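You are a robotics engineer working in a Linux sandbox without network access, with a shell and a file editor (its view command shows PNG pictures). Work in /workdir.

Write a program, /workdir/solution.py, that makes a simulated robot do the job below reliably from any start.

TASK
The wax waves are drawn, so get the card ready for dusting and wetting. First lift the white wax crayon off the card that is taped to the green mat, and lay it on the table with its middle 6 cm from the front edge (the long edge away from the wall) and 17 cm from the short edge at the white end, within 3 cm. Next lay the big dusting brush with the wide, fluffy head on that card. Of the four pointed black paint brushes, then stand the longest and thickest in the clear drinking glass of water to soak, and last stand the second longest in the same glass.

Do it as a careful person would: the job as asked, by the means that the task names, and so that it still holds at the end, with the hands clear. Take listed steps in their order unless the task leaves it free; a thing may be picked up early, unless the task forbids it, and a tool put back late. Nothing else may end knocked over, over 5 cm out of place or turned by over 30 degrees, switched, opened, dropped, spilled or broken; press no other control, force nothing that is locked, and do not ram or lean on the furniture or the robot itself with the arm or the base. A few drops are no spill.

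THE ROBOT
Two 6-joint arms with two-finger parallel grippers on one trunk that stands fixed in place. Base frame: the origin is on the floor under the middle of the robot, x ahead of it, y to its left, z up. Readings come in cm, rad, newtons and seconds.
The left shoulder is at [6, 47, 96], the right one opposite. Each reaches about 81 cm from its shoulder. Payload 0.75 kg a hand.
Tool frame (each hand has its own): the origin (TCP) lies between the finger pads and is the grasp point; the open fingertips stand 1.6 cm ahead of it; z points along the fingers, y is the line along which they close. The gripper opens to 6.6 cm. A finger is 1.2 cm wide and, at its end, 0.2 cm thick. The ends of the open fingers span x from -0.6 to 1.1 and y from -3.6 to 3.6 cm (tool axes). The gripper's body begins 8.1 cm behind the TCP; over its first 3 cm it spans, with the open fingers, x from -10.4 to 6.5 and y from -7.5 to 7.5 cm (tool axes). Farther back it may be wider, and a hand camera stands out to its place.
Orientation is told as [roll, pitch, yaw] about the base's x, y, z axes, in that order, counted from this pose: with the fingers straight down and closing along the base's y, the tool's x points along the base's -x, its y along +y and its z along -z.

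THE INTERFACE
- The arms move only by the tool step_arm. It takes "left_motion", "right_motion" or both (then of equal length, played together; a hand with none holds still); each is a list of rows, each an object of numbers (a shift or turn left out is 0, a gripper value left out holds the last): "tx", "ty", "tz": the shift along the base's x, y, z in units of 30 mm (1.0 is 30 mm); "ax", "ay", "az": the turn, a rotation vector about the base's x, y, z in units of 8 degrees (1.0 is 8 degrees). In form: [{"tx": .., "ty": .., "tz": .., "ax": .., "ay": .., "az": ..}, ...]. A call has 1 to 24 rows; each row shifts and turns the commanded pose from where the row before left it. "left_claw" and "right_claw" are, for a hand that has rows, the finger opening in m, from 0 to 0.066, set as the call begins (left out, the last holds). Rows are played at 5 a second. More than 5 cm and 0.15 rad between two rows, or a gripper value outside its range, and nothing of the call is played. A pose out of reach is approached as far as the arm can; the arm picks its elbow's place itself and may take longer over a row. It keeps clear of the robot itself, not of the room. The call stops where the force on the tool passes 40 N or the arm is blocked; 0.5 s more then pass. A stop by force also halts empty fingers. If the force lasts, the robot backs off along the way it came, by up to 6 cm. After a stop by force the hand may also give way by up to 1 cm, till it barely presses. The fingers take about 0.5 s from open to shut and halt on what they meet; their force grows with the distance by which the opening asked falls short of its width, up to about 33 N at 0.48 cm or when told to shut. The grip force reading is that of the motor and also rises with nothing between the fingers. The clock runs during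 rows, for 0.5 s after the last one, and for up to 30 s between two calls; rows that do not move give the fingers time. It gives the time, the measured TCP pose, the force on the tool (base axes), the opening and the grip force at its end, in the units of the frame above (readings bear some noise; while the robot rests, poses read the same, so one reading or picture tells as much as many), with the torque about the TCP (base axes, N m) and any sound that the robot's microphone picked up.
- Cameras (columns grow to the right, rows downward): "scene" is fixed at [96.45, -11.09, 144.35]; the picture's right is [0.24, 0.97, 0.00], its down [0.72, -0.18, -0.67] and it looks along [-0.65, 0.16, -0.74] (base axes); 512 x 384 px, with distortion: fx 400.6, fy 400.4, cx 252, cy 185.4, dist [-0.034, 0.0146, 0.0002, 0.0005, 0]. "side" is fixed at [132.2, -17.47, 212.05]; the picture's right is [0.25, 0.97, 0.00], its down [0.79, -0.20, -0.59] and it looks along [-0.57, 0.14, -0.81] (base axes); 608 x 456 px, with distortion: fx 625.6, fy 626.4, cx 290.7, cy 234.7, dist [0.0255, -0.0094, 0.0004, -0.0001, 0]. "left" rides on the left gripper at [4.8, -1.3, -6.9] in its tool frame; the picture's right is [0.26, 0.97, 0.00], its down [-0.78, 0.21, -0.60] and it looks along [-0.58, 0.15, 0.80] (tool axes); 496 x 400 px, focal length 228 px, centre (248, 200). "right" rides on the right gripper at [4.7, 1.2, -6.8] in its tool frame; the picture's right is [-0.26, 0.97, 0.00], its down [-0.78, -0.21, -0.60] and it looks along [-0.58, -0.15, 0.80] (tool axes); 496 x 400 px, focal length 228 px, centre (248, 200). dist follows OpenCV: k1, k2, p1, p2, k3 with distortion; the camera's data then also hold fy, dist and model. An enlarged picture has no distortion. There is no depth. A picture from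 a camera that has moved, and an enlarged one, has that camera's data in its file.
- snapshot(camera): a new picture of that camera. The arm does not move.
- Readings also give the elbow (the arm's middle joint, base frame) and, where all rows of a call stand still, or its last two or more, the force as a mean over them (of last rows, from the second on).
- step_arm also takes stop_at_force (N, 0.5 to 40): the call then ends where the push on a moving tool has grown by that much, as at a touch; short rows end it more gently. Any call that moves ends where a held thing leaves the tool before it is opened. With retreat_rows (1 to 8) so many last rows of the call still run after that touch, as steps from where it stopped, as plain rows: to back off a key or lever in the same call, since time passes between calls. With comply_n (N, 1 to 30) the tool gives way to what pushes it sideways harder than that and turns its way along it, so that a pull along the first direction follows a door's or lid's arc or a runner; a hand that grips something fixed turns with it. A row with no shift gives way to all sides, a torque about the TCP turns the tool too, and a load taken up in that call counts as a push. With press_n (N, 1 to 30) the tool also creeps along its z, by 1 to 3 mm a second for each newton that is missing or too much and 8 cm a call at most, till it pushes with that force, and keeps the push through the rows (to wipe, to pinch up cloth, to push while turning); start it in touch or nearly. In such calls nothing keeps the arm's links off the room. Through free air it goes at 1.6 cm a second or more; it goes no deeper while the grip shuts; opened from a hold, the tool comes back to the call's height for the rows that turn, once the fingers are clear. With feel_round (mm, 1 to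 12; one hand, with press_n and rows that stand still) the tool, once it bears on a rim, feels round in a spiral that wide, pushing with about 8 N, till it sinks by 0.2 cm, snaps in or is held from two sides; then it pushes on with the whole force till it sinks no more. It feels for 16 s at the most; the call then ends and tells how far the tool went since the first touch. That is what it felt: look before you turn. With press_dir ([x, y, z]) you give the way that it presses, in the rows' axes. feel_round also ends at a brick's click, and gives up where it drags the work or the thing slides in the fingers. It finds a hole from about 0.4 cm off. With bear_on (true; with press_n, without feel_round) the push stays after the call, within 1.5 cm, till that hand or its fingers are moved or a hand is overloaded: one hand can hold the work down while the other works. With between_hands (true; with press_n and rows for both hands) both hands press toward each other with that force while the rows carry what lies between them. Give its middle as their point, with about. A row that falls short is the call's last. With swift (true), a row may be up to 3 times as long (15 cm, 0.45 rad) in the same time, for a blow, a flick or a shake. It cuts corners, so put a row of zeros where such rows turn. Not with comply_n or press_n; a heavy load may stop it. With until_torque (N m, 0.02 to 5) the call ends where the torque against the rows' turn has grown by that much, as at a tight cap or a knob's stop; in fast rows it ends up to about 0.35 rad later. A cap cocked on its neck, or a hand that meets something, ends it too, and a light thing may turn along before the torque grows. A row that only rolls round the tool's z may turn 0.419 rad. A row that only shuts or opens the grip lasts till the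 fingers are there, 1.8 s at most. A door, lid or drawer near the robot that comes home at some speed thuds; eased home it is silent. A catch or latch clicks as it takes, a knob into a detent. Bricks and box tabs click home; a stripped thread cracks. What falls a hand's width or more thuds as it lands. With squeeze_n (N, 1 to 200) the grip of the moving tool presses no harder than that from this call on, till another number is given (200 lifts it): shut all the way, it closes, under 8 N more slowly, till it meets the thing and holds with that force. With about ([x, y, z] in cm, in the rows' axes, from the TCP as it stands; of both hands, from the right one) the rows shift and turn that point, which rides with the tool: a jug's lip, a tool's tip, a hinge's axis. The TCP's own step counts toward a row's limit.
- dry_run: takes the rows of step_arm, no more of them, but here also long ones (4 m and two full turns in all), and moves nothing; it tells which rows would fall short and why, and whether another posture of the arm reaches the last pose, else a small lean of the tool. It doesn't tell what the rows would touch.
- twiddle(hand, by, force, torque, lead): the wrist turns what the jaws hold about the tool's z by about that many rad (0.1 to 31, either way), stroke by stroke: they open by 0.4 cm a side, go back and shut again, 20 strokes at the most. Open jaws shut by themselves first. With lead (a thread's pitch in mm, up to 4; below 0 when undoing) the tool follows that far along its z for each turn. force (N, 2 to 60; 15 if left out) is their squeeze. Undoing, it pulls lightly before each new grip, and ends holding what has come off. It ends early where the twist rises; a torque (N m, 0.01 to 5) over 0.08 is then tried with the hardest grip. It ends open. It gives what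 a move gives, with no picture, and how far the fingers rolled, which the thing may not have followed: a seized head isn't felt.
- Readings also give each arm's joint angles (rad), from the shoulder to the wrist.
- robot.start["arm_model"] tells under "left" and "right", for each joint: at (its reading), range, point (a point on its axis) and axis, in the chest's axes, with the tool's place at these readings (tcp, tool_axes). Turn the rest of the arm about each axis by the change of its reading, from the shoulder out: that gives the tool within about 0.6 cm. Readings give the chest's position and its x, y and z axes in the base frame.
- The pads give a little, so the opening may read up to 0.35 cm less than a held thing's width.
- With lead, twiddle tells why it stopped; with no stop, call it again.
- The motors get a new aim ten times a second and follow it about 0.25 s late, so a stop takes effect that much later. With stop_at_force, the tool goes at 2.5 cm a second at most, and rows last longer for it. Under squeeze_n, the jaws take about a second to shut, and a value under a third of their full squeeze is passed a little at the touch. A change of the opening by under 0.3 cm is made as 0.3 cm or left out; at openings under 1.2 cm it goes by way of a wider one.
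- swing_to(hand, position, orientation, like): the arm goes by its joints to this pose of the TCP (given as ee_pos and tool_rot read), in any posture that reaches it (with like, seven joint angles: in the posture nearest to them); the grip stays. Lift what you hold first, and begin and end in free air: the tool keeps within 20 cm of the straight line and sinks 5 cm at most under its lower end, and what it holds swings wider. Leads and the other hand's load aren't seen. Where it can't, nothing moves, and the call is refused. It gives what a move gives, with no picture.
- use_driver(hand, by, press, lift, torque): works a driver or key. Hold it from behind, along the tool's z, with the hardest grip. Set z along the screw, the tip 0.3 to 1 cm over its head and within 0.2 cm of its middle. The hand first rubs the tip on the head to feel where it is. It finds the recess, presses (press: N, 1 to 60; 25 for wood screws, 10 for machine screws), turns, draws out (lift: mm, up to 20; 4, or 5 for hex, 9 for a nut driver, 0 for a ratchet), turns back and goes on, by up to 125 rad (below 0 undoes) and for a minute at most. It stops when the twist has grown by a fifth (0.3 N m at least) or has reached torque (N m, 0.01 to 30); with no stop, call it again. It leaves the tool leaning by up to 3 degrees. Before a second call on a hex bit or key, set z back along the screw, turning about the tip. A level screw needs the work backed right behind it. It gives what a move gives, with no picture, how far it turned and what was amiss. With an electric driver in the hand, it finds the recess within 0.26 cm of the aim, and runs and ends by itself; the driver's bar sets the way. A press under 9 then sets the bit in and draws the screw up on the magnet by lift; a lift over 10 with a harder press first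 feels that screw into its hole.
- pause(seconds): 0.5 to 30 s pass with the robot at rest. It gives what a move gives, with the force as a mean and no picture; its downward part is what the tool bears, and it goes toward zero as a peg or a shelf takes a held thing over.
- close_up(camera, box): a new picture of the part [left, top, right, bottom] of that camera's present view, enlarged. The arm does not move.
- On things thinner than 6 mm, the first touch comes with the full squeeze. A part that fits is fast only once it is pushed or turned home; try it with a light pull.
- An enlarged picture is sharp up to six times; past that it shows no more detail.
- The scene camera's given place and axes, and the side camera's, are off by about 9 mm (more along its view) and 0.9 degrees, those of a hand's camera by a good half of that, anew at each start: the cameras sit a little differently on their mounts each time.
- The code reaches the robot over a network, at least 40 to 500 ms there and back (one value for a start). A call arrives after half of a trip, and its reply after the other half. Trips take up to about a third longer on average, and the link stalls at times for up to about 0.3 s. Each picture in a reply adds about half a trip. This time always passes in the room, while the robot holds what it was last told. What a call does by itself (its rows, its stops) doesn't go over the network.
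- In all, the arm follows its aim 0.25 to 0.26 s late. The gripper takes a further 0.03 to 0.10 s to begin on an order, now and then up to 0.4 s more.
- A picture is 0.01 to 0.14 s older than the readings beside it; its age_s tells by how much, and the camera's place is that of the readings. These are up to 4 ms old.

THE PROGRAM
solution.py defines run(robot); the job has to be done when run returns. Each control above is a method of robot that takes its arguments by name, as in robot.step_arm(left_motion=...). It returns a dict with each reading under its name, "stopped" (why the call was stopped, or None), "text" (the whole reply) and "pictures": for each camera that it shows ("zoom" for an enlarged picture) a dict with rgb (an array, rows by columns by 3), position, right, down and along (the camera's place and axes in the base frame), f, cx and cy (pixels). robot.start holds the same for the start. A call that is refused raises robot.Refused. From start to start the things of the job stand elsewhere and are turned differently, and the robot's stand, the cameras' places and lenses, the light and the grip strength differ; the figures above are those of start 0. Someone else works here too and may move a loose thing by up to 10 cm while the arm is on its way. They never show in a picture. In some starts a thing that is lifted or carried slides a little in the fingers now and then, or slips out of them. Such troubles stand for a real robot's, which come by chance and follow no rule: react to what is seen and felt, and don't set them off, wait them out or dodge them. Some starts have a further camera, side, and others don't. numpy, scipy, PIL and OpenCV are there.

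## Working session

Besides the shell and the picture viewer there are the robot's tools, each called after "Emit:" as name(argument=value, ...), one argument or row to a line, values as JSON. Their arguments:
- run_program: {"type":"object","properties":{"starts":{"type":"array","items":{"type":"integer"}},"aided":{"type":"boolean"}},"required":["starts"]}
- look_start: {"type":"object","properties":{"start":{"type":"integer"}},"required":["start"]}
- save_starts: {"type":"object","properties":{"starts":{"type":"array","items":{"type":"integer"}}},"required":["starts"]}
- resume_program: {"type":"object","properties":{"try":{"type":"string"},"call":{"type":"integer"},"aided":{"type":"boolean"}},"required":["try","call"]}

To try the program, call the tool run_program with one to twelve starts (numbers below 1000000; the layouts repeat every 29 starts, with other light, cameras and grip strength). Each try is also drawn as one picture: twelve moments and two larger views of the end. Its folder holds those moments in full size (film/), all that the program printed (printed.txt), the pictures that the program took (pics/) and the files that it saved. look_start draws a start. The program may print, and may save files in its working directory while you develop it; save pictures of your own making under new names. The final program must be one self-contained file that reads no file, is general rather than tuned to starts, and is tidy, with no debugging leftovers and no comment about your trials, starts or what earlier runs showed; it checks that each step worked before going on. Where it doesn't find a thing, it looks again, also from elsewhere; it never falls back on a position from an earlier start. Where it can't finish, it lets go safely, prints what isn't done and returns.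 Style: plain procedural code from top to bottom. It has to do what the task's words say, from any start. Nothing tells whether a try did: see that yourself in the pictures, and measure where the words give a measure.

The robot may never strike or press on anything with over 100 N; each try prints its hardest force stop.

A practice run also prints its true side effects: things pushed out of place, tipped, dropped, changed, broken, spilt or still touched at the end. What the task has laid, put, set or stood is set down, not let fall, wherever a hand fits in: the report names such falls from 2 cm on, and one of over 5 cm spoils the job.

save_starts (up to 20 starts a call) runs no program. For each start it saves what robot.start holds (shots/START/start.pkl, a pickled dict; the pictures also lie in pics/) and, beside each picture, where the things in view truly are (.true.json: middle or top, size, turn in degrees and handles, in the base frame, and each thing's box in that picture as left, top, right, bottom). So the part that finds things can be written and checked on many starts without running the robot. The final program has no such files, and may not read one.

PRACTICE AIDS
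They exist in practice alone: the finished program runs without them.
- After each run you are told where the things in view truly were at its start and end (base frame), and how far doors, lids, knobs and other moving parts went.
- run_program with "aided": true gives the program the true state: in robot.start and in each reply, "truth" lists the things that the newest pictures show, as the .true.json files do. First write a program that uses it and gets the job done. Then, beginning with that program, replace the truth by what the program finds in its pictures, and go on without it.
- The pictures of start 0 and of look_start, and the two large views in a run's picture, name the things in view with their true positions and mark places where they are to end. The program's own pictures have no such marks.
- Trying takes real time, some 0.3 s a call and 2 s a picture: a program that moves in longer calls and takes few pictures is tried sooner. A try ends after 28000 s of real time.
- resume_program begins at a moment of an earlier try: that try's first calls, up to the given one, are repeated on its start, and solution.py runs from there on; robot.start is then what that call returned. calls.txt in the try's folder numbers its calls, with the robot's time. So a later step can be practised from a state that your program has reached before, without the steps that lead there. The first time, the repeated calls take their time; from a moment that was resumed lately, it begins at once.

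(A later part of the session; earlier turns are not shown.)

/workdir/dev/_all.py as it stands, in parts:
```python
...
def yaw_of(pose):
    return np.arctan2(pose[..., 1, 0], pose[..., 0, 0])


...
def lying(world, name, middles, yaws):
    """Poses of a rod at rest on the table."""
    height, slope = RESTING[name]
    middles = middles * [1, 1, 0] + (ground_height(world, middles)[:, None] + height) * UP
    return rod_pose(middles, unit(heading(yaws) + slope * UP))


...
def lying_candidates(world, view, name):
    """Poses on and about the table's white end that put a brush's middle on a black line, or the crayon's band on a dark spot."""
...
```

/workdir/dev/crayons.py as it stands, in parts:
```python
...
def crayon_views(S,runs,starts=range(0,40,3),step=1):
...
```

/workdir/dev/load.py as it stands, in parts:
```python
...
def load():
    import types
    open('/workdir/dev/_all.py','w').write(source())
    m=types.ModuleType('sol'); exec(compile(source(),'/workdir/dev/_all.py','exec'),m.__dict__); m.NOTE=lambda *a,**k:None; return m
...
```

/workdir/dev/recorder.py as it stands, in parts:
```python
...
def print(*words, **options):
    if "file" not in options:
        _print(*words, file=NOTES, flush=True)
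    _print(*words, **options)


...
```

```bash
cd /workdir; cat src/50_plan.py; cat dev/recorder.py; cat dev/build.sh dev/edit.py dev/n.sh dev/sum.py
```

```text
# ---------------------------------------------------------------- keeping clear

def other_hand(hand):
    return HANDS[1 - HANDS.index(hand)]


def arm_balls(arm, pose, width):
    return np.concatenate(arm_parts(arm, pose, width)[:-1], -2)


def present_balls(world, hand):
    return np.concatenate(arm_parts(world.arms[hand], tool_pose(world, hand), opening(world, hand)))


def corner_gap(first, second):
    """Signed distance from the region in which both measures are negative."""
    return np.hypot(np.maximum(first, 0), np.maximum(second, 0)) + np.minimum(np.maximum(first, second), 0)


def fixed_gaps(world, hand, balls):
    """Each ball's gap to the robot's stand, the furniture at the sides and the other arm, less a reserve."""
    x, y, z, radius = np.moveaxis(balls, -1, 0)
    other = present_balls(world, other_hand(hand))[::-3]
    arm = (cdist(balls[..., :3].reshape(-1, 3), other[:, :3]) - other[:, 3]).min(1).reshape(x.shape)
    return np.minimum.reduce([corner_gap(x - STAND_FRONT, z - STAND_TOP) - 1, arm - 4,
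                              corner_gap(FREE_SIDEWAYS - np.abs(y), z - FURNITURE_TOP)]) - radius


def gaps(world, hand, balls, ignore=(), table=True):
    """The least gap between a set of balls and everything round them."""
    least = fixed_gaps(world, hand, balls)
    if table:
        least = np.minimum(least, balls[..., 2] - balls[..., 3] - table_height(world))
    for name, pose in world.things.items():
        if name not in ignore:
            least = np.minimum(least, thing_gaps(name, pose, balls))
    return least.min(-1)


def shortfall(value, wanted):
    """A cost that rises from 0 at the wanted value to 1 at nothing."""
    return np.maximum(1 - value / wanted, 0) ** 2


def scene_eye(world):
    return np.array(world.robot.start["pictures"]["scene"]["position"])


def travel(world, hand, goal):
    """Take the hand, with what it holds, through free air to this pose along the clearest of several arcs."""
    arm = world.arms[hand]
    start, end = arm_angles(arm, tool_pose(world, hand)), arm_angles(arm, goal)
    time = np.linspace(0, 1, 41)[:, None]
    smooth, arch = time ** 2 * (3 - 2 * time), np.sin(np.pi * time) ** 0.6
    lifts, timings = grid([0, 0.06, 0.12, 0.2, 0.3, 0.45, 0.6], [0, -1, 1]).T[..., None, None]
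    shares = smooth + timings * smooth * (1 - smooth) * [-1, -1, -1, 1, 1, 1]
    paths = start + shares * (end - start) - lifts * arch * np.eye(6)[1]
    poses = arm_chain(arm, paths)[2]
    balls = arm_balls(arm, poses, opening(world, hand))
    costs = 4 * lifts.ravel() + 0.1 * np.abs(timings.ravel())
    if world.load and world.load.hand == hand:
        rods = poses @ world.load.hold
        balls = np.concatenate([balls, rod_balls(world.load.name, rods)], -2)
        costs = costs + 5 * (table_inset(world, rods[..., :3, 3]) < 4).mean(-1)
    clear = gaps(world, hand, balls)
    best = np.argmin(costs + 3 * shortfall(clear, 4).sum(-1))
    if clear[best].min() < min(0, clear[best, 0] - 0.3):
        raise Trouble("there is no free way for the %s hand" % hand)
    follow(world, hand, paths[best], 2.5 if world.load else 4.0)


# ---------------------------------------------------------------- places to look from

def viewpoints(arm, eyes, target):
    """Tool poses, in all rolls, that bring the target over or between the finger tips as seen from each of these places."""
    eye, roll, tilt = grid(np.arange(len(eyes)), np.arange(16) * np.pi / 8, [0.22, 0.42]).T
    eyes = eyes[eye.astype(int)]
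    ways = unit(target - eyes)
    across = unit(np.cross([1.0, 0.1, 0.0], ways))
    axes = np.stack([np.cross(across, ways), across, ways], -1) @ turn_about(2, roll) @ turn_about(1, tilt)
    poses = frame(axes, eyes - axes @ arm.mount[:3, 3])
    return poses[joint_room(arm, arm_angles(arm, poses)) > 0.15]


def viewing_costs(world, hand, poses, points):
    """The costs of a cramped posture, of a long way to it and of points that the hand's camera would not see."""
    arm = world.arms[hand]
    angles, cameras, balls = arm_angles(arm, poses), poses @ arm.mount, arm_balls(arm, poses, OPEN)
    local, clear = seen_from(cameras, points), gaps(world, hand, balls)
    unseen = np.any(np.abs(local[..., :2]) > local[..., 2:] * [1.0, 0.8], -1).mean(-1)
    for cover in (balls[:, :2 * len(FINGER_BALLS)], present_balls(world, other_hand(hand))):
        unseen += blocked_share(cameras[:, :3, 3], points, cover)
    costs = 3 * shortfall(joint_room(arm, angles), 0.5) + 5 * shortfall(clear, 4) + 4 * unseen
    return np.where(clear > 1, costs + 0.1 * np.abs(angles - read_angles(world, hand)).sum(-1), np.inf)


def watch(world, hand, points):
    """Park the hand at its side, open and out of the fixed camera's way, with its own camera on these points."""
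    arm = world.arms[hand]
    poses = viewpoints(arm, grid([22, 30, 38], np.sign(arm.shoulder[1]) * np.array([35, 41]), [110, 118]), points.mean(0))
    costs = viewing_costs(world, hand, poses, points) + 8 * blocked_share(scene_eye(world), points, arm_balls(arm, poses, OPEN))
    if not np.isfinite(costs.min()):
        raise Trouble("the %s hand has no free place to wait in" % hand)
    if np.abs(arm_angles(arm, poses[np.argmin(costs)]) - read_angles(world, hand)).max() > 0.12:
        travel(world, hand, poses[np.argmin(costs)])
    if opening(world, hand) < OPEN - 0.5:
        set_opening(world, hand, OPEN, 1)


def inspect(world, hands, points, earlier):
    """Bring one of these hands over the table, to see the points against its white in a posture unlike the earlier ones."""
    target, options = points.mean(0), []
    for hand in hands:
        arm = world.arms[hand]
        poses = viewpoints(arm, target + grid(np.arange(-24, 19, 6), np.arange(-18, 19, 6), [30]), target)
        eyes = carry(poses, arm.mount[None, :3, 3])
        behind = eyes + (points - eyes) * (eyes[..., 2:] - table_height(world)) / (eyes[..., 2:] - points[:, 2:])
        costs = viewing_costs(world, hand, poses, points) + np.linalg.norm(eyes[:, 0] - target, axis=1) / 8
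        costs += 5 * (table_inset(world, behind) < 1).mean(-1)
        for angles in earlier[hand]:
            costs += 4 * shortfall(np.linalg.norm((arm_angles(arm, poses) - angles) * [2, 2, 1.5, 1.5, 1.5, 0.7], axis=1), 3)
        options += [(cost, hand, pose) for cost, pose in zip(costs, poses) if np.isfinite(cost)]
    if not options:
        raise Trouble("there is no free place to look from")
    _, hand, pose = min(options, key=lambda option: option[0])
    travel(world, hand, pose)
    earlier[hand].append(read_angles(world, hand))
    return hand


# ---------------------------------------------------------------- grips and deliveries

def backed_off(poses, distance):
    return shifted(poses, -np.asarray(distance)[..., None] * poses[..., :3, 2])


def grip_poses(world, name, grips):
    """For grips (place along the rod, pitch toward its tip, roll, half turn): tool poses with the finger tips
    on the ground, and the rod's poses in the tool's axes."""
    along, pitch, roll, half_turn = grips.T
    rods = world.things[name] @ frame(turn_about(0, roll), np.zeros(3))
    axes = rods[:, :3, :3] @ turn_about(1, np.pi - pitch) @ turn_about(2, half_turn)
    places = rod_points(world.things[name], along)
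    poses = frame(axes, places - axes @ FINGER_TIP)
    tips = FINGER_BALLS[:2]
    lowest = (carry(poses, tips[:, :3] * [1, 0, 1])[..., 2] - tips[:, 3]).min(1) - (radius_at(name, along) + 0.1) * np.abs(axes[:, 2, 1])
    bite = (lowest - ground_height(world, places)) / -axes[:, 2, 2]
    poses = backed_off(poses, -np.clip(bite, 0.1, 1.3))
    return poses, np.linalg.inv(poses) @ rods


def grip_width(name, along):
    return 2 * radius_at(name, along)


def reach_costs(arm, poses):
    room = joint_room(arm, arm_angles(arm, poses))
    return np.where(room > 0.06, 5 * shortfall(room, 0.6), np.inf)


def gap_costs(gap, wanted):
    return np.where(gap > -0.15, 4 * shortfall(gap, wanted), np.inf)


def hand_gaps(world, hand, poses, width, ignore):
    """The gap round the arm, whose fingers alone may touch the table."""
    balls = arm_balls(world.arms[hand], poses, width)
    above = (balls[..., 2] - balls[..., 3])[..., 2 * len(FINGER_BALLS):].min(-1) - table_height(world)
    return np.minimum(gaps(world, hand, balls, ignore, table=False), above - 1)


def grip_options(world, hand, name):
    """Grips that this hand can reach, with their costs."""
    pitches, rolls = np.radians([0, 10, -10, 20, -20, 28, -28, 36, -36, 44, -44]), np.radians([0, 8, -8, 15, -15, 20, -20, 23, -23, 26, -26, 30, -30])
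    grips = grid(GRIP_PLACES[name], pitches, rolls, [0, np.pi])
    poses = grip_poses(world, name, grips)[0]
    arm, place = world.arms[hand], grips[:, 0] - GRIP_PLACES[name][0]
    costs = 0.1 * place ** 2 + (grips[:, 1] / 0.55) ** 4 + (grips[:, 1] / 0.9) ** 2 + (grips[:, 2] / 0.25) ** 2
    costs += reach_costs(arm, poses) + 0.3 * reach_costs(arm, backed_off(poses, HOVER))
    keep = np.argsort(costs)[:min(400, np.isfinite(costs).sum())]
    grips, poses, costs = grips[keep], poses[keep], costs[keep]
    width = grip_width(name, GRIP_PLACES[name][0]) + GRIP_PLAY
    down = np.min([hand_gaps(world, hand, backed_off(poses, back), width, [name]) for back in (0, HOVER / 2)], 0)
    over = hand_gaps(world, hand, backed_off(poses, HOVER), OPEN, [name])
    lifted = gaps(world, hand, rod_balls(name, shifted(world.things[name], -HOVER / 2 * poses[:, :3, 2])), [name])
    costs += gap_costs(down, 1.5) + 0.5 * gap_costs(over, 2) + 0.5 * shortfall(lifted, 1)
    return [SimpleNamespace(hand=hand, grip=grip, cost=cost) for grip, cost in zip(grips, costs) if np.isfinite(cost)]


def crayon_goal(world):
    return on_table(world, CRAYON_GOAL + (0,))[0]


def crayon_miss(world, poses):
    """How far the crayon's middle may be from its goal; it lies a little to either side of the label's middle."""
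    return np.linalg.norm((rod_points(poses, [-0.6, 0.6]) - crayon_goal(world))[..., :2], axis=-1).max(-1)


def crayon_places(world):
    """Poses round the crayon's goal, as near to it as the things that lie there allow."""
    distance, bearing, yaw = grid([0, 0.8, 1.4, 1.8, 2.1, 2.3], np.arange(16) * np.pi / 8, np.arange(36) * np.pi / 18).T
    poses = lying(world, CRAYON, crayon_goal(world) + distance[:, None] * heading(bearing), yaw)
    balls = rod_balls(CRAYON, poses)
    gap = np.min([thing_gaps(name, pose, balls).min(-1) for name, pose in world.things.items() if name != CRAYON], 0)
    costs = 0.5 * crayon_miss(world, poses) ** 2 + 9 * ramp(crayon_miss(world, poses), 2.1, 2.9) + 2 * gap_costs(gap, 2.5) + 4 * shortfall(table_inset(world, balls[..., :3]).min(-1), 2)
    keep = np.argsort(np.where((distance == 0) & (bearing > 0), np.inf, costs))[:300]
    return poses[keep], costs[keep]


def duster_places(world):
    """Poses along the card that bring both the belly and the head of the dusting brush onto it."""
    mat = mat_frame(world.calibration)
    back, aside, yaw = grid([1, 2, 2.8], [0, -1.2, 1.2], np.arange(36) * np.pi / 18).T
    ways = heading(yaw_of(mat) + yaw)
    poses = lying(world, DUSTER, mat[:3, 3] - back[:, None] * ways + aside[:, None] * np.cross(UP, ways), yaw_of(mat) + yaw)
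    return poses, 0.6 * (back - 2) ** 2 + 0.5 * aside ** 2 + 6 * np.cos(yaw) ** 2


def brush_places(world, name):
    """Poses of a paint brush that leans in the glass much as it will rest there."""
    styles = np.array([[0.52, 2.2, 0, 0], [0.45, 1.8, 1.4, 0.5], [0.45, 1.8, -1.4, 0.5], [0.35, 1.7, 0, 1],
                       [0.3, 1.2, 1.7, 2], [0.3, 1.2, -1.7, 2]])  # lean, outward, sideways, cost
    style, bearing = grid(np.arange(len(styles)), np.arange(24) * np.pi / 12).T
    lean, outward, sideways, costs = styles[style.astype(int)].T
    poses = shifted(standing(name, world.things[GLASS], bearing, lean, outward, sideways), 0.3 * UP)
    if name == THICK and MEDIUM in world.things:
        butts = world.things[GLASS][:3, 3] + 10 * heading(bearing)
        costs = costs + 4 * shortfall(np.linalg.norm(butts - rod_points(world.things[MEDIUM], GRIP_PLACES[MEDIUM][:1]), axis=1), 22)
    return poses, costs


def entry_shifts(name, rods):
    """From where a rod is to end to where its way down begins: for a paint brush, with its tip over the glass's middle."""
    if name not in (THICK, MEDIUM):
        return np.broadcast_to(5 * UP, rods[..., :3, 3].shape)
    return (GLASS_HEIGHT - GLASS_FLOOR + 2) * UP - 5.2 * rods[..., :3, 0] * [1, 1, 0]


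def plan_delivery(world, hand, name, hold, near=None):
    """The best pose for the rod at its goal, rolled as the hand would have it, and its cost."""
    arm, in_glass = world.arms[hand], name in (THICK, MEDIUM)
    rods, costs = brush_places(world, name) if in_glass else crayon_places(world) if name == CRAYON else duster_places(world)
    rolls = np.arange(24) * np.pi / 12 if in_glass else np.radians([0, 8, -8, 16, -16, 24, -24])
    rods = (rods[:, None] @ frame(turn_about(0, rolls), np.zeros(3))).reshape(-1, 4, 4)
    costs = (costs[:, None] + (0 if in_glass else (rolls / 0.3) ** 2) + 0 * rolls).ravel()
    poses, shifts = rods @ np.linalg.inv(hold), entry_shifts(name, rods)
    costs += reach_costs(arm, poses) + 0.5 * reach_costs(arm, shifted(poses, shifts)) + 2 * ramp(poses[:, 2, 2], -0.6, 0.1) ** 2
    if near is not None:
        costs += 0.3 * np.abs(arm_angles(arm, shifted(poses, shifts)) - near).sum(-1)
    for stage, count in enumerate((500, 60)):
        keep = np.argsort(costs)[:min(count, np.isfinite(costs).sum())]
        rods, poses, shifts, costs = rods[keep], poses[keep], shifts[keep], costs[keep]
        if not len(keep):
            return None, np.inf
        if stage == 0:
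            costs += gap_costs(hand_gaps(world, hand, poses, 2.2, [name]), 2)
            costs += 0.5 * shortfall(gaps(world, hand, rod_balls(name, rods), [name, GLASS], table=False), 0.8)
    way = [shifted(poses, shifts), shifted(poses, shifts / 2), backed_off(poses, HOVER / 2), backed_off(poses, HOVER)]
    costs += gap_costs(np.min([hand_gaps(world, hand, pose, 3, [name]) for pose in way], 0), 2)
    costs += 0.3 * reach_costs(arm, way[-1])
    lowered = np.concatenate([rod_balls(name, shifted(rods, share * shifts)) for share in (0, 0.25, 0.5, 0.75, 1)], 1)
    costs += 1.5 * shortfall(gaps(world, hand, lowered, [name, GLASS], table=False), 0.8)
    if in_glass:
        costs += 1.5 * blocked_share(scene_eye(world), rod_points(way[0] @ hold, np.linspace(0, 9, 5)), arm_balls(arm, way[0], 1))
    best = np.argmin(costs)
    return rods[best], costs[best]


def plan_grip(world, name):
    """The hand and the grip that serve best both for taking the rod and for delivering it."""
    options = sorted(grip_options(world, "left", name) + grip_options(world, "right", name), key=lambda option: option.cost)
    best, least, deliveries = None, np.inf, {}
    for option in options:
        kind = (option.hand, *option.grip[[0, 1, 3]])
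        if option.cost > least - 1 or kind in deliveries or len(deliveries) >= (24 if best else 80):
            continue
        deliveries[kind] = plan_delivery(world, option.hand, name, grip_poses(world, name, option.grip[None])[1][0])[1]
        if option.cost + deliveries[kind] < least:
            best, least = option, option.cost + deliveries[kind]
    if best is None:
        raise Trouble("no hand can take the %s to its place" % name)
    return best




# ================================================================ development recorder
import pickle, time, traceback
LOG = dict(views=[], moves=[], notes=[], truth={})
np.set_printoptions(suppress=True, linewidth=200, precision=2)
_run, _make_view, _print = run, make_view, print
NOTES = open("notes.txt", "w")


def print(*words, **options):
    if "file" not in options:
        _print(*words, file=NOTES, flush=True)
    _print(*words, **options)


class Spy:
    def __init__(self, robot):
        self._robot, self.start, self.count, self.Refused = robot, robot.start, 0, robot.Refused
        self.note(robot.start)

    def note(self, reply):
        if reply.get("truth"):
            LOG["truth"] = {t["name"]: t for t in reply["truth"] if "centre" in t}

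    def __getattr__(self, name):
        def call(**arguments):
            reply = getattr(self._robot, name)(**arguments)
            self.count += 1
            self.note(reply)
            if name not in ("close_up", "snapshot"):
                LOG["moves"].append(dict(call=self.count, name=name, arguments=arguments, reply={k: v for k, v in reply.items() if k != "pictures"}))
                if reply.get("stopped"):
                    print("   call", self.count, "STOPPED", reply["stopped"])
            return reply
        return call


def flush(keep):
    for entry in LOG["views"][:len(LOG["views"]) - keep]:
        view = entry["view"]
        if not isinstance(view, dict):
            entry["view"] = {k: v for k, v in vars(view).items() if k in ("camera", "given", "focal", "centre", "angles", "pose")}
            entry["view"]["png"] = cv2.imencode(".png", view.rgb.astype(np.uint8))[1]


def make_view(world, camera, picture):
    view = _make_view(world, camera, picture)
    LOG["world"] = world
    LOG["views"].append(dict(call=world.robot.count, view=view, truth=LOG["truth"], reading={k: v for k, v in world.reading.items() if k != "pictures"},
                             calibration=world.calibration.copy(), covariance=world.covariance.copy(), things=dict(world.things),
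                             load=world.load and SimpleNamespace(**vars(world.load))))
    flush(3)
    return view


TRUE_NAMES = {CRAYON: 'white wax crayon', DUSTER: 'soft dusting brush', THICK: 'thick paint brush', MEDIUM: 'medium paint brush', GLASS: 'brush glass'}


def against_truth(world, name, pose):
    t = LOG["truth"].get(TRUE_NAMES[name])
    if t is None:
        return "at %s way %s" % (pose[:3, 3], pose[:3, 0])
    ref = [t for t in world.robot.start["truth"] if t["name"] in ('small craft mat', 'watercolour card')][0]
    A = abs(ref["yaw"] + 90) < 5
    true_table = frame(turn_about(2, np.radians(-90 if A else -45)), (22, 20, 76) if A else (22.63, 8.485, 76))
    mine = true_table @ np.linalg.inv(table_frame(world.calibration)) @ pose
    error = mine[:3, 3] - t["centre"] + (4.6 * UP if name == GLASS else 0)
    if name == GLASS:
        return "err %s" % error
    return "err(rod axes) %s yaw %.1f/%s pitch %.1f/%s" % (error @ mine[:3, :3], np.degrees(np.arctan2(mine[1, 0], mine[0, 0])), t.get("yaw"), np.degrees(np.arcsin(mine[2, 0])), t.get("tilt"))


def NOTE(world, *words, fit=None, name=None, all=False, quiet=False):
    if quiet:
        return
    words = [round(float(w), 2) if isinstance(w, float) else w for w in words]
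    if name:
        words += [name[:14], "none" if fit is None else "q %.2f shown %.2f %s" % (fit.quality, fit.shown, against_truth(world, name, fit.pose))]
    print("[%d v%d %.0fs]" % (world.robot.count, len(LOG["views"]), world.reading["clock"]), *words, file=NOTES, flush=True)
    if all:
        for name, pose in world.things.items():
            print("      ", name[:14], against_truth(world, name, pose), file=NOTES, flush=True)


def run(robot):
    began = time.process_time()
    try:
        _run(Spy(robot))
    except Exception:
        print(traceback.format_exc())
    import resource
    print("cpu", round(time.process_time() - began, 1), "pictures", len(LOG["views"]), "MB", resource.getrusage(resource.RUSAGE_SELF).ru_maxrss // 1024)
    world = LOG.pop("world", None)
    flush(0)
    LOG["start"] = robot.start
    LOG["calibration"] = None if world is None else world.calibration
    pickle.dump(LOG, open("log.pkl", "wb"))
#!/bin/bash
cd /workdir
if [ "$1" = final ]; then cat src/*.py > solution.py; else cat src/*.py dev/recorder.py $1 > solution.py; fi
python -c "import ast;ast.parse(open('solution.py').read())" && wc -l solution.py
def sub(p,*pairs):
    p='/workdir/'+p; s=open(p).read()
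    for a,b in pairs:
        assert s.count(a)==1,(p,a,s.count(a)); s=s.replace(a,b)
    open(p,'w').write(s)
def between(p,a,b,new):
    p='/workdir/'+p; s=open(p).read(); i=s.index(a); j=s.index(b,i+1) if b else len(s)
    open(p,'w').write(s[:i]+new+s[j:])
#!/bin/bash
# n.sh run [from] [to]: notes without the lists
cut -c1-150 /workdir/runs/$1/notes.txt | sed 's/(rod axes)//; s/  */ /g; s/\[ /[/g' | grep -v "^ " | sed -n "${2:-1},${3:-400}p"
"""sum.py run-prefix: one line for each try"""
import sys,glob,re
for d in sorted(sum([glob.glob('/workdir/runs/%s*'%a) for a in sys.argv[1:]],[])):
    t=open(d+'/notes.txt').read().split('\n')
    print(d.split('/')[-1],re.findall(r'(\d+s)\]',''.join(t))[-1],'|',' | '.join(l[:110].replace('Trying again, as ','') for l in t if l and l[0] not in '[ '))
```

```bash
cd /workdir; ls dev runs; df -h /workdir | tail -1; free -m; cat dev/t30.py dev/t32.py dev/crayons.py dev/t21.py dev/logs.py dev/dataset.py dev/picview.py
```

```text
dev:
_all.py
base0.py
boxfit.py
build.sh
cache
crayons.py
dataset.py
edit.py
errmodel.py
fake.py
load.py
logs.py
m1.png
m2.png
montage.py
n.sh
o1.txt
o2.txt
o3.txt
o31.txt
picview.py
recorder.py
show.py
sum.py
t1.py
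t10.py
t11.py
t12.py
t13.py
t14.py
t15.py
t16.py
t17.py
t18.py
t19.py
t20.py
t21.py
t22.py
t23.py
t24.py
t25.py
t26.py
t27.py
t28.py
t29.py
t3.py
t30.py
t31.py
t32.py
t4.py
t5.py
t6.py
t7.py
t8.py
t9.py
t_finger.py
t_finger2.py
t_site.py
tr2.pkl
tr2.png
tr3.pkl
tr3.png
tr31.pkl
tr31.png
tr32.pkl
tr32.png
track.py
truth.py

runs:
003_start0
004_start2
004_start3
004_start31
004_start32
005_start7
006_start22
007_start2
007_start9
008_start1
008_start2
009_start22
010_start22
011_start0
011_start2
012_start0
012_start1
012_start3
012_start4
013_start1
014_start0
015_start10
015_start5
015_start6
015_start7
015_start8
015_start9
/dev/vda        252G  2.4G   79G   3% /
               total        used        free      shared  buff/cache   available
Mem:            3984         335        3366          13         504        3649
Swap:              0           0           0
"""search benchmark without close-ups"""
from picview import *
import time
S=load(); S.closer_view=lambda w,v,p:v
names=[getattr(S,a) for a in sys.argv[1].split(',')]
def sets():
    w,v,T=pic_view(S,'015_start8','037_zoom',8); yield '8z',w,[v],T
    yield from start_sets(S,range(0,40,1))
t=time.time(); Q={n:[] for n in names}
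for s,w,views,T in sets():
  for v in views:
    S.add_channels(w,v); w.things={}
    for n in names:
        f=S.search_lying(w,v,n)
        if n not in T: continue
        P=S.lying(w,n,T[n][None,:3,3],S.yaw_of(T[n])[None])[0]; sh=S.rod_evidence(v,n,P[None])[1][0]
        if f is None:
            if sh>.9: print(s,v.camera,n,'MISSED shown %.2f q %.2f'%(sh,S.fit_rod(v,n,P,S.LYING_SPREAD).quality))
        elif np.linalg.norm((f.pose-P)[:2,3])>1.6 or (n!=S.CRAYON and f.pose[:3,0]@P[:3,0]<.9): print(s,v.camera,n,'WRONG q %.2f shown %.2f'%(f.quality,f.shown),(f.pose-P)[:2,3],'true shown %.2f'%sh)
        else: Q[n].append(f.quality)
print(time.time()-t,{n:(len(q),np.percentile(q,[0,10,50])) for n,q in Q.items()})
from crayons import *
S=load(); out=[]; n=S.CRAYON
for lab,w,v,T in crayon_views(S,('012_start0','012_start1','012_start3','012_start4','011_start2','015_start7'),step=3):
    P=S.lying(w,n,T[n][None,:3,3],S.yaw_of(T[n])[None])[0]; f=S.fit_rod(v,n,P,[.5,.25,0,0,0,.03])
    if f.shown<.5: continue
    P=f.pose; ac=S.unit(np.cross(P[:3,0],P[:3,3]-v.pose[:3,3]))
    a,b=np.meshgrid(np.arange(-5.5,5.5,.04),np.arange(-1.4,1.4,.04)); pts=P[:3,3]+a[...,None]*P[:3,0]+b[...,None]*ac
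    res=v.focal/np.linalg.norm(P[:3,3]-v.pose[:3,3])
    out.append((f.quality,np.clip(np.nan_to_num(S.colours_at(v,pts))[...,::-1]*1.3,0,255).astype(np.uint8),'%s %s %.2f r%.0f'%(lab,v.camera[0],f.quality,res)))
out.sort(key=lambda o:o[0]); print(len(out),np.percentile([o[0] for o in out],[0,10,25,50,75]))
pick=out[:48:1]+out[-2:]
montage([o[1] for o in pick],'dev/m1.png',5,1,[o[2] for o in pick])
"""cache of views that show the crayon"""
from picview import *
def crayon_views(S,runs,starts=range(0,40,3),step=1):
    for s,w,views,T in start_sets(S,starts):
        for v in views:
            if S.CRAYON in T: S.add_channels(w,v); yield '%d'%s,w,v,T
    for run in runs:
        L=open_log(run)
        for i,e in enumerate(L['views']):
            if i<11 or (i>30 and i%step) or (e['load'] and e['load'].name==S.CRAYON) or 'white wax crayon' not in e['truth']: continue
            w=world_at(S,L,i); v=view_at(S,L,i,w); v.pose=e['view']['pose']; S.mask_robot(w,v); M=to_mine(S,L,w); S.add_channels(w,v)
            yield run[:3]+run[9:]+'/%d'%i,w,v,{NAMES[n]:M@true_pose(S,t) for n,t in e['truth'].items() if n in NAMES}
from logs import *
import glob,os
for run in sys.argv[1:]:
    L=open_log(run); M=L['moves']
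    for i,m in enumerate(M):
        if 'squeeze_n' in m['arguments']:
            h=[k for k in m['arguments'] if k.endswith('_motion')][0][:-7]
            print(run,m['call'],h,'w %.2f'%m['reply'][h+'_gripper_width'],' | '.join('%s z%.2f'%(np.array(x['reply'][h+'_ft_force']).round(0),x['reply'][h+'_ee_pos'][2]) for x in M[i-3:i+1]))
from load import *
import cv2, truth as TR
from montage import montage
np.set_printoptions(suppress=True,linewidth=200,precision=2)
NAMES={'white wax crayon':'white crayon','soft dusting brush':'dusting brush','thick paint brush':'longest paint brush','medium paint brush':'second longest paint brush','brush glass':'glass','thin paint brush':'third longest paint brush'}
def open_log(run): return pickle.load(open(f'/workdir/runs/{run}/log.pkl','rb'))
def world_at(S,L,i,final=False):
    e=L['views'][i]; w=bare_world(S,L['start']); w.reading=e['reading']; w.calibration=(L['calibration'] if final else e['calibration']).copy(); w.covariance=e['covariance'].copy() if 'covariance' in e else np.linalg.inv(e['certainty'])
    w.things=dict(e['things']); w.load=e['load']; w.robot=S.SimpleNamespace(start=L['start']); return w
def picture(e):
    v=e['view']; G=v['given']
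    return dict(rgb=cv2.imdecode(v['png'],1),right=G[:3,0],down=G[:3,1],along=G[:3,2],position=G[:3,3],f=v['focal'],cx=v['centre'][0],cy=v['centre'][1])
def view_at(S,L,i,w=None):
    e=L['views'][i]; w=w or world_at(S,L,i); return S.make_view(w,e['view']['camera'],picture(e))
def true_table(L):
    t=[t for t in L['start']['truth'] if t['name'] in ('small craft mat','watercolour card')][0]
    A=abs(t['yaw']+90)<5; a=np.radians(-90 if A else -45); c=(22,20,76) if A else (22.63,8.485,76)
    T=np.eye(4); T[:2,:2]=[[np.cos(a),-np.sin(a)],[np.sin(a),np.cos(a)]]; T[:3,3]=c; return T
def true_pose(S,t):
    yaw=np.radians(t['yaw']); return S.frame(S.turn_about(2,yaw),np.array(t['centre'],float))
def to_mine(S,L,w): return S.table_frame(w.calibration)@np.linalg.inv(true_table(L))
def bgr(v,hidden=True):
    im=v.rgb[...,::-1].astype(np.uint8).copy()
    if hidden:
        c=cv2.findContours(v.hidden.astype(np.uint8),cv2.RETR_LIST,cv2.CHAIN_APPROX_NONE)[0]; cv2.drawContours(im,c,-1,(255,0,255),1)
    return im
def dots(S,im,v,pts,col=(0,0,255),r=1):
    for p in S.project(v,np.asarray(pts).reshape(-1,3)):
        if np.all(np.abs(p)<5000): cv2.circle(im,(int(p[0]),int(p[1])),r,col,-1)
"""Calibrated views with truth: from the saved starts and from logged runs."""
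from logs import *
import os
def start_sets(S,starts):
    for s in starts:
        d=TR.start(s); T=TR.things(s); d=dict(d); d['truth']=list(T.values()); L=dict(start=d)
        w=bare_world(S,d); w.things={}; w.load=None; w.robot=S.SimpleNamespace(start=d)
        f=f'/workdir/dev/cache/start{s}.pkl'
        pics=dict(scene=undistort(d['pictures']['scene']),left=d['pictures']['left'],right=d['pictures']['right'])
        if os.path.exists(f): w.calibration,poses=pickle.load(open(f,'rb'))
        else:
            TT=true_table(L); w.calibration[:7]=np.r_[TT[:3,3],np.arctan2(TT[1,0],TT[0,0]),39,17,0]
            w.covariance[:7,:7]=np.eye(7)*1e-6; poses={}
            for c,p in pics.items():
                v=S.make_view(w,c,p)
                if c!='scene': S.calibrate_on_fingers(w,v)
                if S.calibrate_on_site(w,v): poses[c]=v.pose
            os.makedirs('/workdir/dev/cache',exist_ok=True); pickle.dump((w.calibration,poses),open(f,'wb'))
        views=[]
        for c,P in poses.items():
            v=S.make_view(w,c,pics[c]); v.pose=P; S.mask_robot(w,v); views.append(v)
        M=to_mine(S,L,w)
        yield s,w,views,{NAMES[n]:M@true_pose(S,t) for n,t in T.items() if n in NAMES}
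from dataset import *
import json
def pic_view(S,run,name,s):
    _,w,views,T=next(start_sets(S,[s]))
    j=json.load(open(f'/workdir/runs/{run}/pics/{name}.json')); j['rgb']=cv2.imread(f'/workdir/runs/{run}/pics/{name}.png')[...,::-1]
    v=S.make_view(w,'scene',j); v.hidden[1:-1,1:-1]=False; S.add_channels(w,v); return w,v,T
```

View /workdir/dev/m1.png

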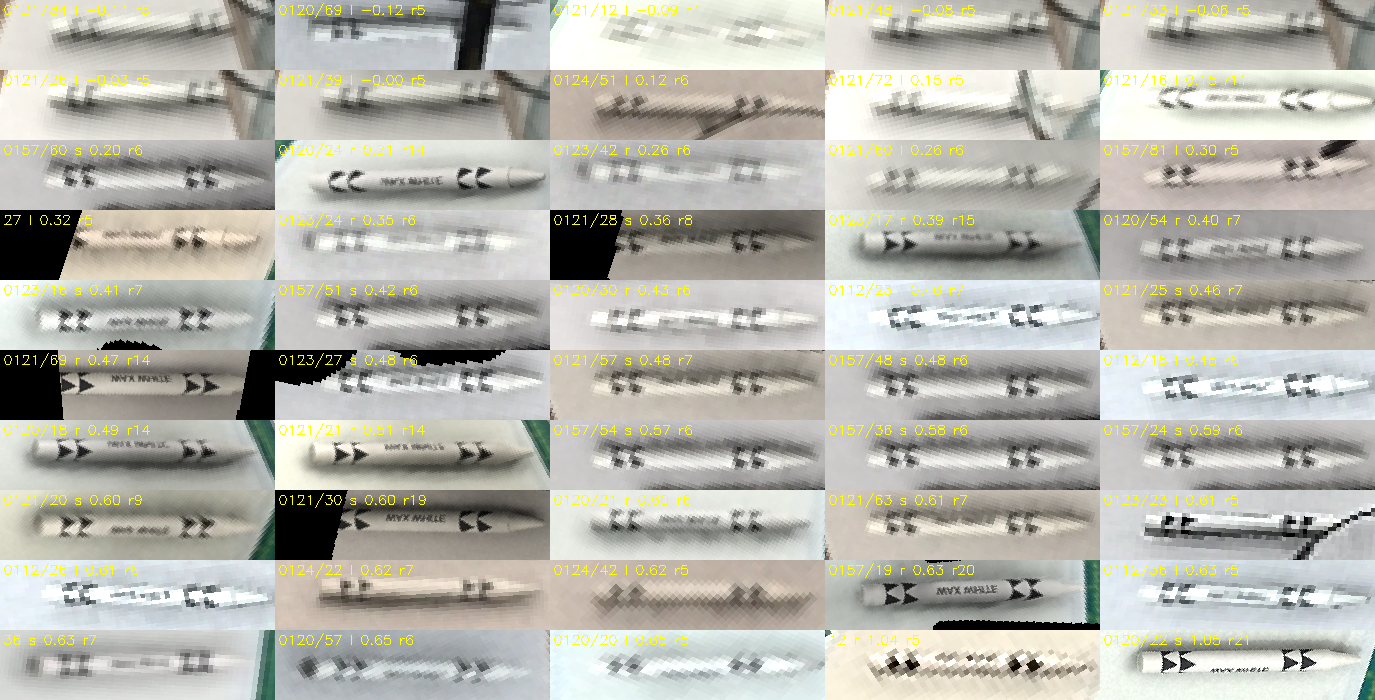

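```bash
cd /workdir; cat dev/load.py dev/montage.py dev/show.py dev/truth.py; cat runs/015_start9/notes.txt | cut -c1-170 | head -80
```

```text
import glob, sys, pickle, numpy as np
sys.path.insert(0,'/workdir/dev')
def source(): return ''.join(open(f).read() for f in sorted(glob.glob('/workdir/src/*.py')))
def load():
    import types
    open('/workdir/dev/_all.py','w').write(source())
    m=types.ModuleType('sol'); exec(compile(source(),'/workdir/dev/_all.py','exec'),m.__dict__); m.NOTE=lambda *a,**k:None; return m
def bare_world(S,start):
    w=S.SimpleNamespace(robot=None,reading=start,arms={h:S.describe_arm(start,h) for h in S.HANDS},calibration=np.zeros(45),covariance=np.diag(S.CALIBRATION_SPREAD**2),leads={h:np.zeros(6) for h in S.HANDS},aims={},whites={},handled=set(),things={},load=None)
    return w
def undistort(p):
    import cv2
    K=np.array([[p['f'],0,p['cx']-.5],[0,p['fy'],p['cy']-.5],[0,0,1]]); K2=K.copy(); K2[1,1]=p['f']
    q=dict(p); q['rgb']=cv2.undistort(p['rgb'],K,np.array(p['dist']),None,K2); return q
import sys, cv2, numpy as np
def montage(files, out, cols, scale=1.0, labels=None):
    ims=[]
    for i,f in enumerate(files):
        im=cv2.imread(f) if isinstance(f,str) else f
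        if scale!=1: im=cv2.resize(im,None,fx=scale,fy=scale,interpolation=cv2.INTER_AREA if scale<1 else cv2.INTER_CUBIC)
        im=im.copy()
        lab=labels[i] if labels else (f if isinstance(f,str) else str(i))
        cv2.putText(im,str(lab)[-40:],(3,14),cv2.FONT_HERSHEY_SIMPLEX,0.45,(0,255,255),1)
        ims.append(im)
    h=max(i.shape[0] for i in ims); w=max(i.shape[1] for i in ims)
    rows=(len(ims)+cols-1)//cols
    M=np.zeros((rows*h,cols*w,3),np.uint8)
    for k,im in enumerate(ims):
        r,c=divmod(k,cols); M[r*h:r*h+im.shape[0],c*w:c*w+im.shape[1]]=im
    cv2.imwrite(out,M)
if __name__=='__main__':
    montage(sys.argv[4:],sys.argv[1],int(sys.argv[2]),float(sys.argv[3]))
"""show.py run i j ...: montage of logged views with the believed things drawn"""
from logs import *
S=load(); L=open_log(sys.argv[1]); ims=[]; labs=[]
plain='-p' in sys.argv
for i in [int(a) for a in sys.argv[2:] if not a.startswith('-p')]:
    e=L['views'][i]; w=world_at(S,L,i); v=view_at(S,L,i,w); v.pose=e['view']['pose']; S.mask_robot(w,v); im=bgr(v,not plain)
    if not plain:
        T=dict(w.things)
        if w.load: T[w.load.name]=S.tool_pose(w,w.load.hand)@w.load.hold
        for n,P in T.items():
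            pts=S.heading(np.linspace(0,6.28,16))*3.85+[0,0,9.1] if n=='glass' else np.outer(np.linspace(-.5,.5,5),[S.length(n),0,0])
            dots(S,im,v,S.carry(P,pts))
    ims.append(im); labs.append(f"{i} {v.camera}")
n=len(ims); montage(ims,'dev/m1.png',min(n,3) if n!=4 else 2,1.0 if n>2 else 1.4,labs)
import json,glob,numpy as np,pickle
def things(s):
    T={}
    for f in sorted(glob.glob(f'/workdir/shots/{s}/pics/*.true.json')):
        for t in json.load(open(f))['things']:
            k=t['name']+('#top' if 'top' in t else '')
            T[k]=t
    return T
def start(s): return pickle.load(open(f'/workdir/shots/{s}/start.pkl','rb'))
def table(T):
    t=T['front of the craft table#top']
    a=np.radians(t['yaw']); u=np.array([np.cos(a),np.sin(a)]); v=np.array([-u[1],u[0]])
    c=np.array(t['top'][:2])-u*73-v*12
    return c,u,v,t
[30 v12 84s]   search scene glass q 1.05 shown 1.00 err [ 0.06 -0.09  0.  ]
[31 v13 84s]   search scene dusting brush q 0.92 shown 1.00 err(rod axes) [-0.26 -0.04  0.01] yaw 4.4/4.0 pitch 2.9/3
[32 v14 84s]   search scene longest paint  q 0.73 shown 1.00 err(rod axes) [-0.1   0.23 -0.05] yaw -98.1/-98.0 pitch -0.0/0
[33 v15 84s]   search scene second longest q 0.92 shown 1.00 err(rod axes) [-0.16 -0.02  0.02] yaw -2.6/-3.0 pitch 0.6/1
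[34 v16 84s]   search scene white crayon q 0.97 shown 1.00 err(rod axes) [ 0.93  0.3  -0.08] yaw -100.4/79.0 pitch 0.0/0
[34 v16 84s] round set()
       glass err [ 0.06 -0.09  0.  ]
       dusting brush err(rod axes) [-0.26 -0.04  0.01] yaw 4.4/4.0 pitch 2.9/3
       longest paint  err(rod axes) [-0.1   0.23 -0.05] yaw -98.1/-98.0 pitch -0.0/0
       second longest err(rod axes) [-0.16 -0.02  0.02] yaw -2.6/-3.0 pitch 0.6/1
       white crayon err(rod axes) [ 0.93  0.3  -0.08] yaw -100.4/79.0 pitch 0.0/0
[34 v16 84s] plan white crayon right 1.0 [-10.   0. 180.] 0.26
[38 v18 105s] own white crayon q 0.58 shown 1.00 err(rod axes) [ 0.4  -0.16 -0.08] yaw -100.3/79.0 pitch 0.0/0
[43 v20 112s]   follow right white crayon q 0.38 shown 1.00 err(rod axes) [ 0.41 -0.03 -0.08] yaw -98.5/79.0 pitch 0.0/0
[43 v20 112s]   search scene white crayon none
[43 v20 112s]   search right white crayon none
[46 v20 121s] shut right off [0.14 0.21 0.17] 0.76 0.8 23.9
[55 v24 140s] release white crayon q 0.00 shown 0.00 err(rod axes) [0.11 0.05 0.12] yaw -179.9/0.0 pitch -0.2/41
[63 v27 155s] round set()
       glass err [ 0.05 -0.05 -0.01]
       dusting brush err(rod axes) [-0.13 -0.01  0.01] yaw 4.4/4.0 pitch 2.9/3
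       longest paint  err(rod axes) [-0.12  0.25 -0.05] yaw -98.2/-98.0 pitch -0.0/0
       second longest err(rod axes) [-0.15 -0.04  0.02] yaw -2.6/-3.0 pitch 0.6/1
       white crayon err(rod axes) [ 0.84 -0.15  0.02] yaw 179.1/0.0 pitch 0.0/30
[63 v27 155s] plan dusting brush right -0.5 [ 10.   0. 180.] 0.07
[68 v29 173s] own dusting brush q 0.95 shown 0.76 err(rod axes) [-0.08  0.2   0.01] yaw 4.8/4.0 pitch 2.9/3
   call 76 STOPPED stopped in row 1 (right hand): the force on the tool passed its limit at 40 N (the readings are from after the stop); the commanded pose is now the mea
[76 v31 188s] shut right off [-0.04 -0.02  0.3 ] 1.98 1.9 1.7
[85 v35 203s] release dusting brush q 0.00 shown 0.00 err(rod axes) [  3.02 -12.67  -1.32] yaw -0.3/4.0 pitch 3.6/3
[92 v38 213s]   follow scene dusting brush q -1.00 shown 1.00 err(rod axes) [  2.8  -12.85   0.05] yaw 0.5/4.0 pitch 2.9/3
[92 v38 213s]   follow left dusting brush q -1.00 shown 1.00 err(rod axes) [  2.96 -12.75   0.05] yaw -0.2/4.0 pitch 2.9/3
[93 v39 213s]   search scene dusting brush q 0.91 shown 1.00 err(rod axes) [-0.26 -0.05 -0.  ] yaw 3.5/4.0 pitch 2.9/3
[93 v39 213s] round set()
       glass err [ 0.04 -0.05 -0.05]
       longest paint  err(rod axes) [-0.01  0.28 -0.05] yaw -98.1/-98.0 pitch 0.0/0
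       second longest err(rod axes) [-0.16 -0.03  0.02] yaw -2.6/-3.0 pitch 0.6/1
       white crayon err(rod axes) [ 0.81 -0.16  0.02] yaw 179.1/0.0 pitch 0.0/30
       dusting brush err(rod axes) [-0.26 -0.05 -0.  ] yaw 3.5/4.0 pitch 2.9/3
[93 v39 213s] plan dusting brush right -0.5 [ 10.   0. 180.] 0.08
[96 v41 223s]   follow scene white crayon q 0.34 shown 1.00 err(rod axes) [ 0.78 -0.11  0.02] yaw 175.0/0.0 pitch -0.0/30
[97 v42 223s]   search scene white crayon q 0.59 shown 1.00 err(rod axes) [-0.92  0.16  0.02] yaw -3.6/0.0 pitch 0.0/30
[97 v42 223s] own dusting brush q 0.97 shown 0.76 err(rod axes) [-0.07  0.14  0.01] yaw 4.2/4.0 pitch 2.9/3
   call 105 STOPPED stopped in row 1 (right hand): the force on the tool passed its limit at 40 N (the readings are from after the stop); the commanded pose is now the me
[105 v44 240s] shut right off [0.15 0.04 0.27] 2.14 1.9 0.2
[114 v48 256s] release dusting brush q 0.00 shown 0.00 err(rod axes) [  2.91 -12.57  -1.38] yaw -0.0/3.0 pitch 3.4/3
[121 v51 267s]   follow scene dusting brush q -1.00 shown 1.00 err(rod axes) [  2.87 -12.64   0.06] yaw 0.1/3.0 pitch 2.9/3
[121 v51 267s]   follow left dusting brush q -1.00 shown 1.00 err(rod axes) [  2.9  -12.63   0.06] yaw -0.0/3.0 pitch 2.9/3
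[122 v52 267s]   search scene dusting brush q 0.90 shown 1.00 err(rod axes) [-0.28 -0.05  0.02] yaw 2.6/3.0 pitch 2.9/3
[122 v52 267s] round set()
       glass err [-0.   -0.03 -0.07]
       longest paint  err(rod axes) [-0.13  0.26 -0.05] yaw -98.2/-98.0 pitch -0.0/0
       second longest err(rod axes) [-0.17 -0.03  0.02] yaw -2.7/-3.0 pitch 0.6/1
       white crayon err(rod axes) [-0.87  0.07  0.02] yaw -2.2/0.0 pitch 0.0/30
       dusting brush err(rod axes) [-0.28 -0.05  0.02] yaw 2.6/3.0 pitch 2.9/3
[122 v52 267s] plan dusting brush right -0.5 [ 10.   0. 180.] 0.09
[125 v54 275s] own dusting brush q 0.96 shown 0.76 err(rod axes) [-0.04  0.12  0.01] yaw 3.1/3.0 pitch 2.9/3
[133 v56 290s] shut right off [0.27 0.11 0.28] 1.77 1.9 23.7
[137 v58 295s]   calibrate left 135 172 0.13
[142 v60 305s] release dusting brush q 0.00 shown 0.00 err(rod axes) [ 0.09 -0.19  0.26] yaw -0.2/-1.0 pitch 3.6/4
[149 v63 315s] round set()
       glass err [-0.02 -0.03 -0.08]
       longest paint  err(rod axes) [-0.16  0.25 -0.05] yaw -98.2/-98.0 pitch 0.0/0
       second longest err(rod axes) [-0.19 -0.04  0.02] yaw -2.6/-3.0 pitch 0.6/1
       white crayon err(rod axes) [-0.9   0.07  0.02] yaw -2.3/0.0 pitch 0.0/30
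       dusting brush err(rod axes) [-0.12 -0.15 -0.01] yaw -0.8/-1.0 pitch 2.9/4
[149 v63 315s] plan longest paint brush left -2.5 [ 10.   8. 180.] 1.24
[152 v65 323s] own longest paint  q 0.87 shown 0.86 err(rod axes) [-0.27  0.12 -0.05] yaw -98.5/-98.0 pitch -0.0/0
[160 v67 339s] shut left off [ 0.19 -0.2   0.26] 0.97 1.04 24.3
[168 v72 348s] hold scene 0.0 0.0 longest paint  q 0.22 shown 0.60 err(rod axes) [ 0.39 -0.2   0.66] yaw -138.3/-139.0 pitch -62.1/59
[168 v72 348s] hold right 0.0 -0.04 longest paint  q 0.80 shown 0.74 err(rod axes) [-0.12  0.7   0.31] yaw -139.1/-139.0 pitch -58.8/59
[168 v72 348s] assumed longest paint  q 0.00 shown 0.00 err(rod axes) [-0.4   0.2   0.26] yaw -137.0/-139.0 pitch -59.2/59
```

```bash
cd /workdir; export OPENBLAS_NUM_THREADS=1; cat > dev/t33.py <<'EOF'
"""cache the crayon views, with true pose and the candidates' poses"""
from crayons import *
S=load(); out=[]; n=S.CRAYON
for lab,w,v,T in crayon_views(S,('012_start0','012_start1','012_start3','012_start4','011_start2','015_start7','010_start22'),starts=range(0,40,2),step=3):
    P=S.lying(w,n,T[n][None,:3,3],S.yaw_of(T[n])[None])[0]
    c=S.lying_candidates(w,v,n)
    out.append(dict(lab=lab+v.camera[0],P=P,cal=w.calibration,pose=v.pose,focal=v.focal,centre=v.centre,ch=v.channels[...,[3,5]].astype(np.float16),png=cv2.imencode('.jpg',v.rgb[...,::-1].astype(np.uint8))[1]))
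pickle.dump(out,open('/tmp/crayon.pkl','wb')); print(len(out))
EOF
time python dev/t33.py; ls -la /tmp/crayon.pkl
```

```text
247
-rw-r--r-- 1 agent agent 207798330 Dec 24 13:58 /tmp/crayon.pkl
real	0m15.320s
user	0m13.863s
sys	0m1.442s
```

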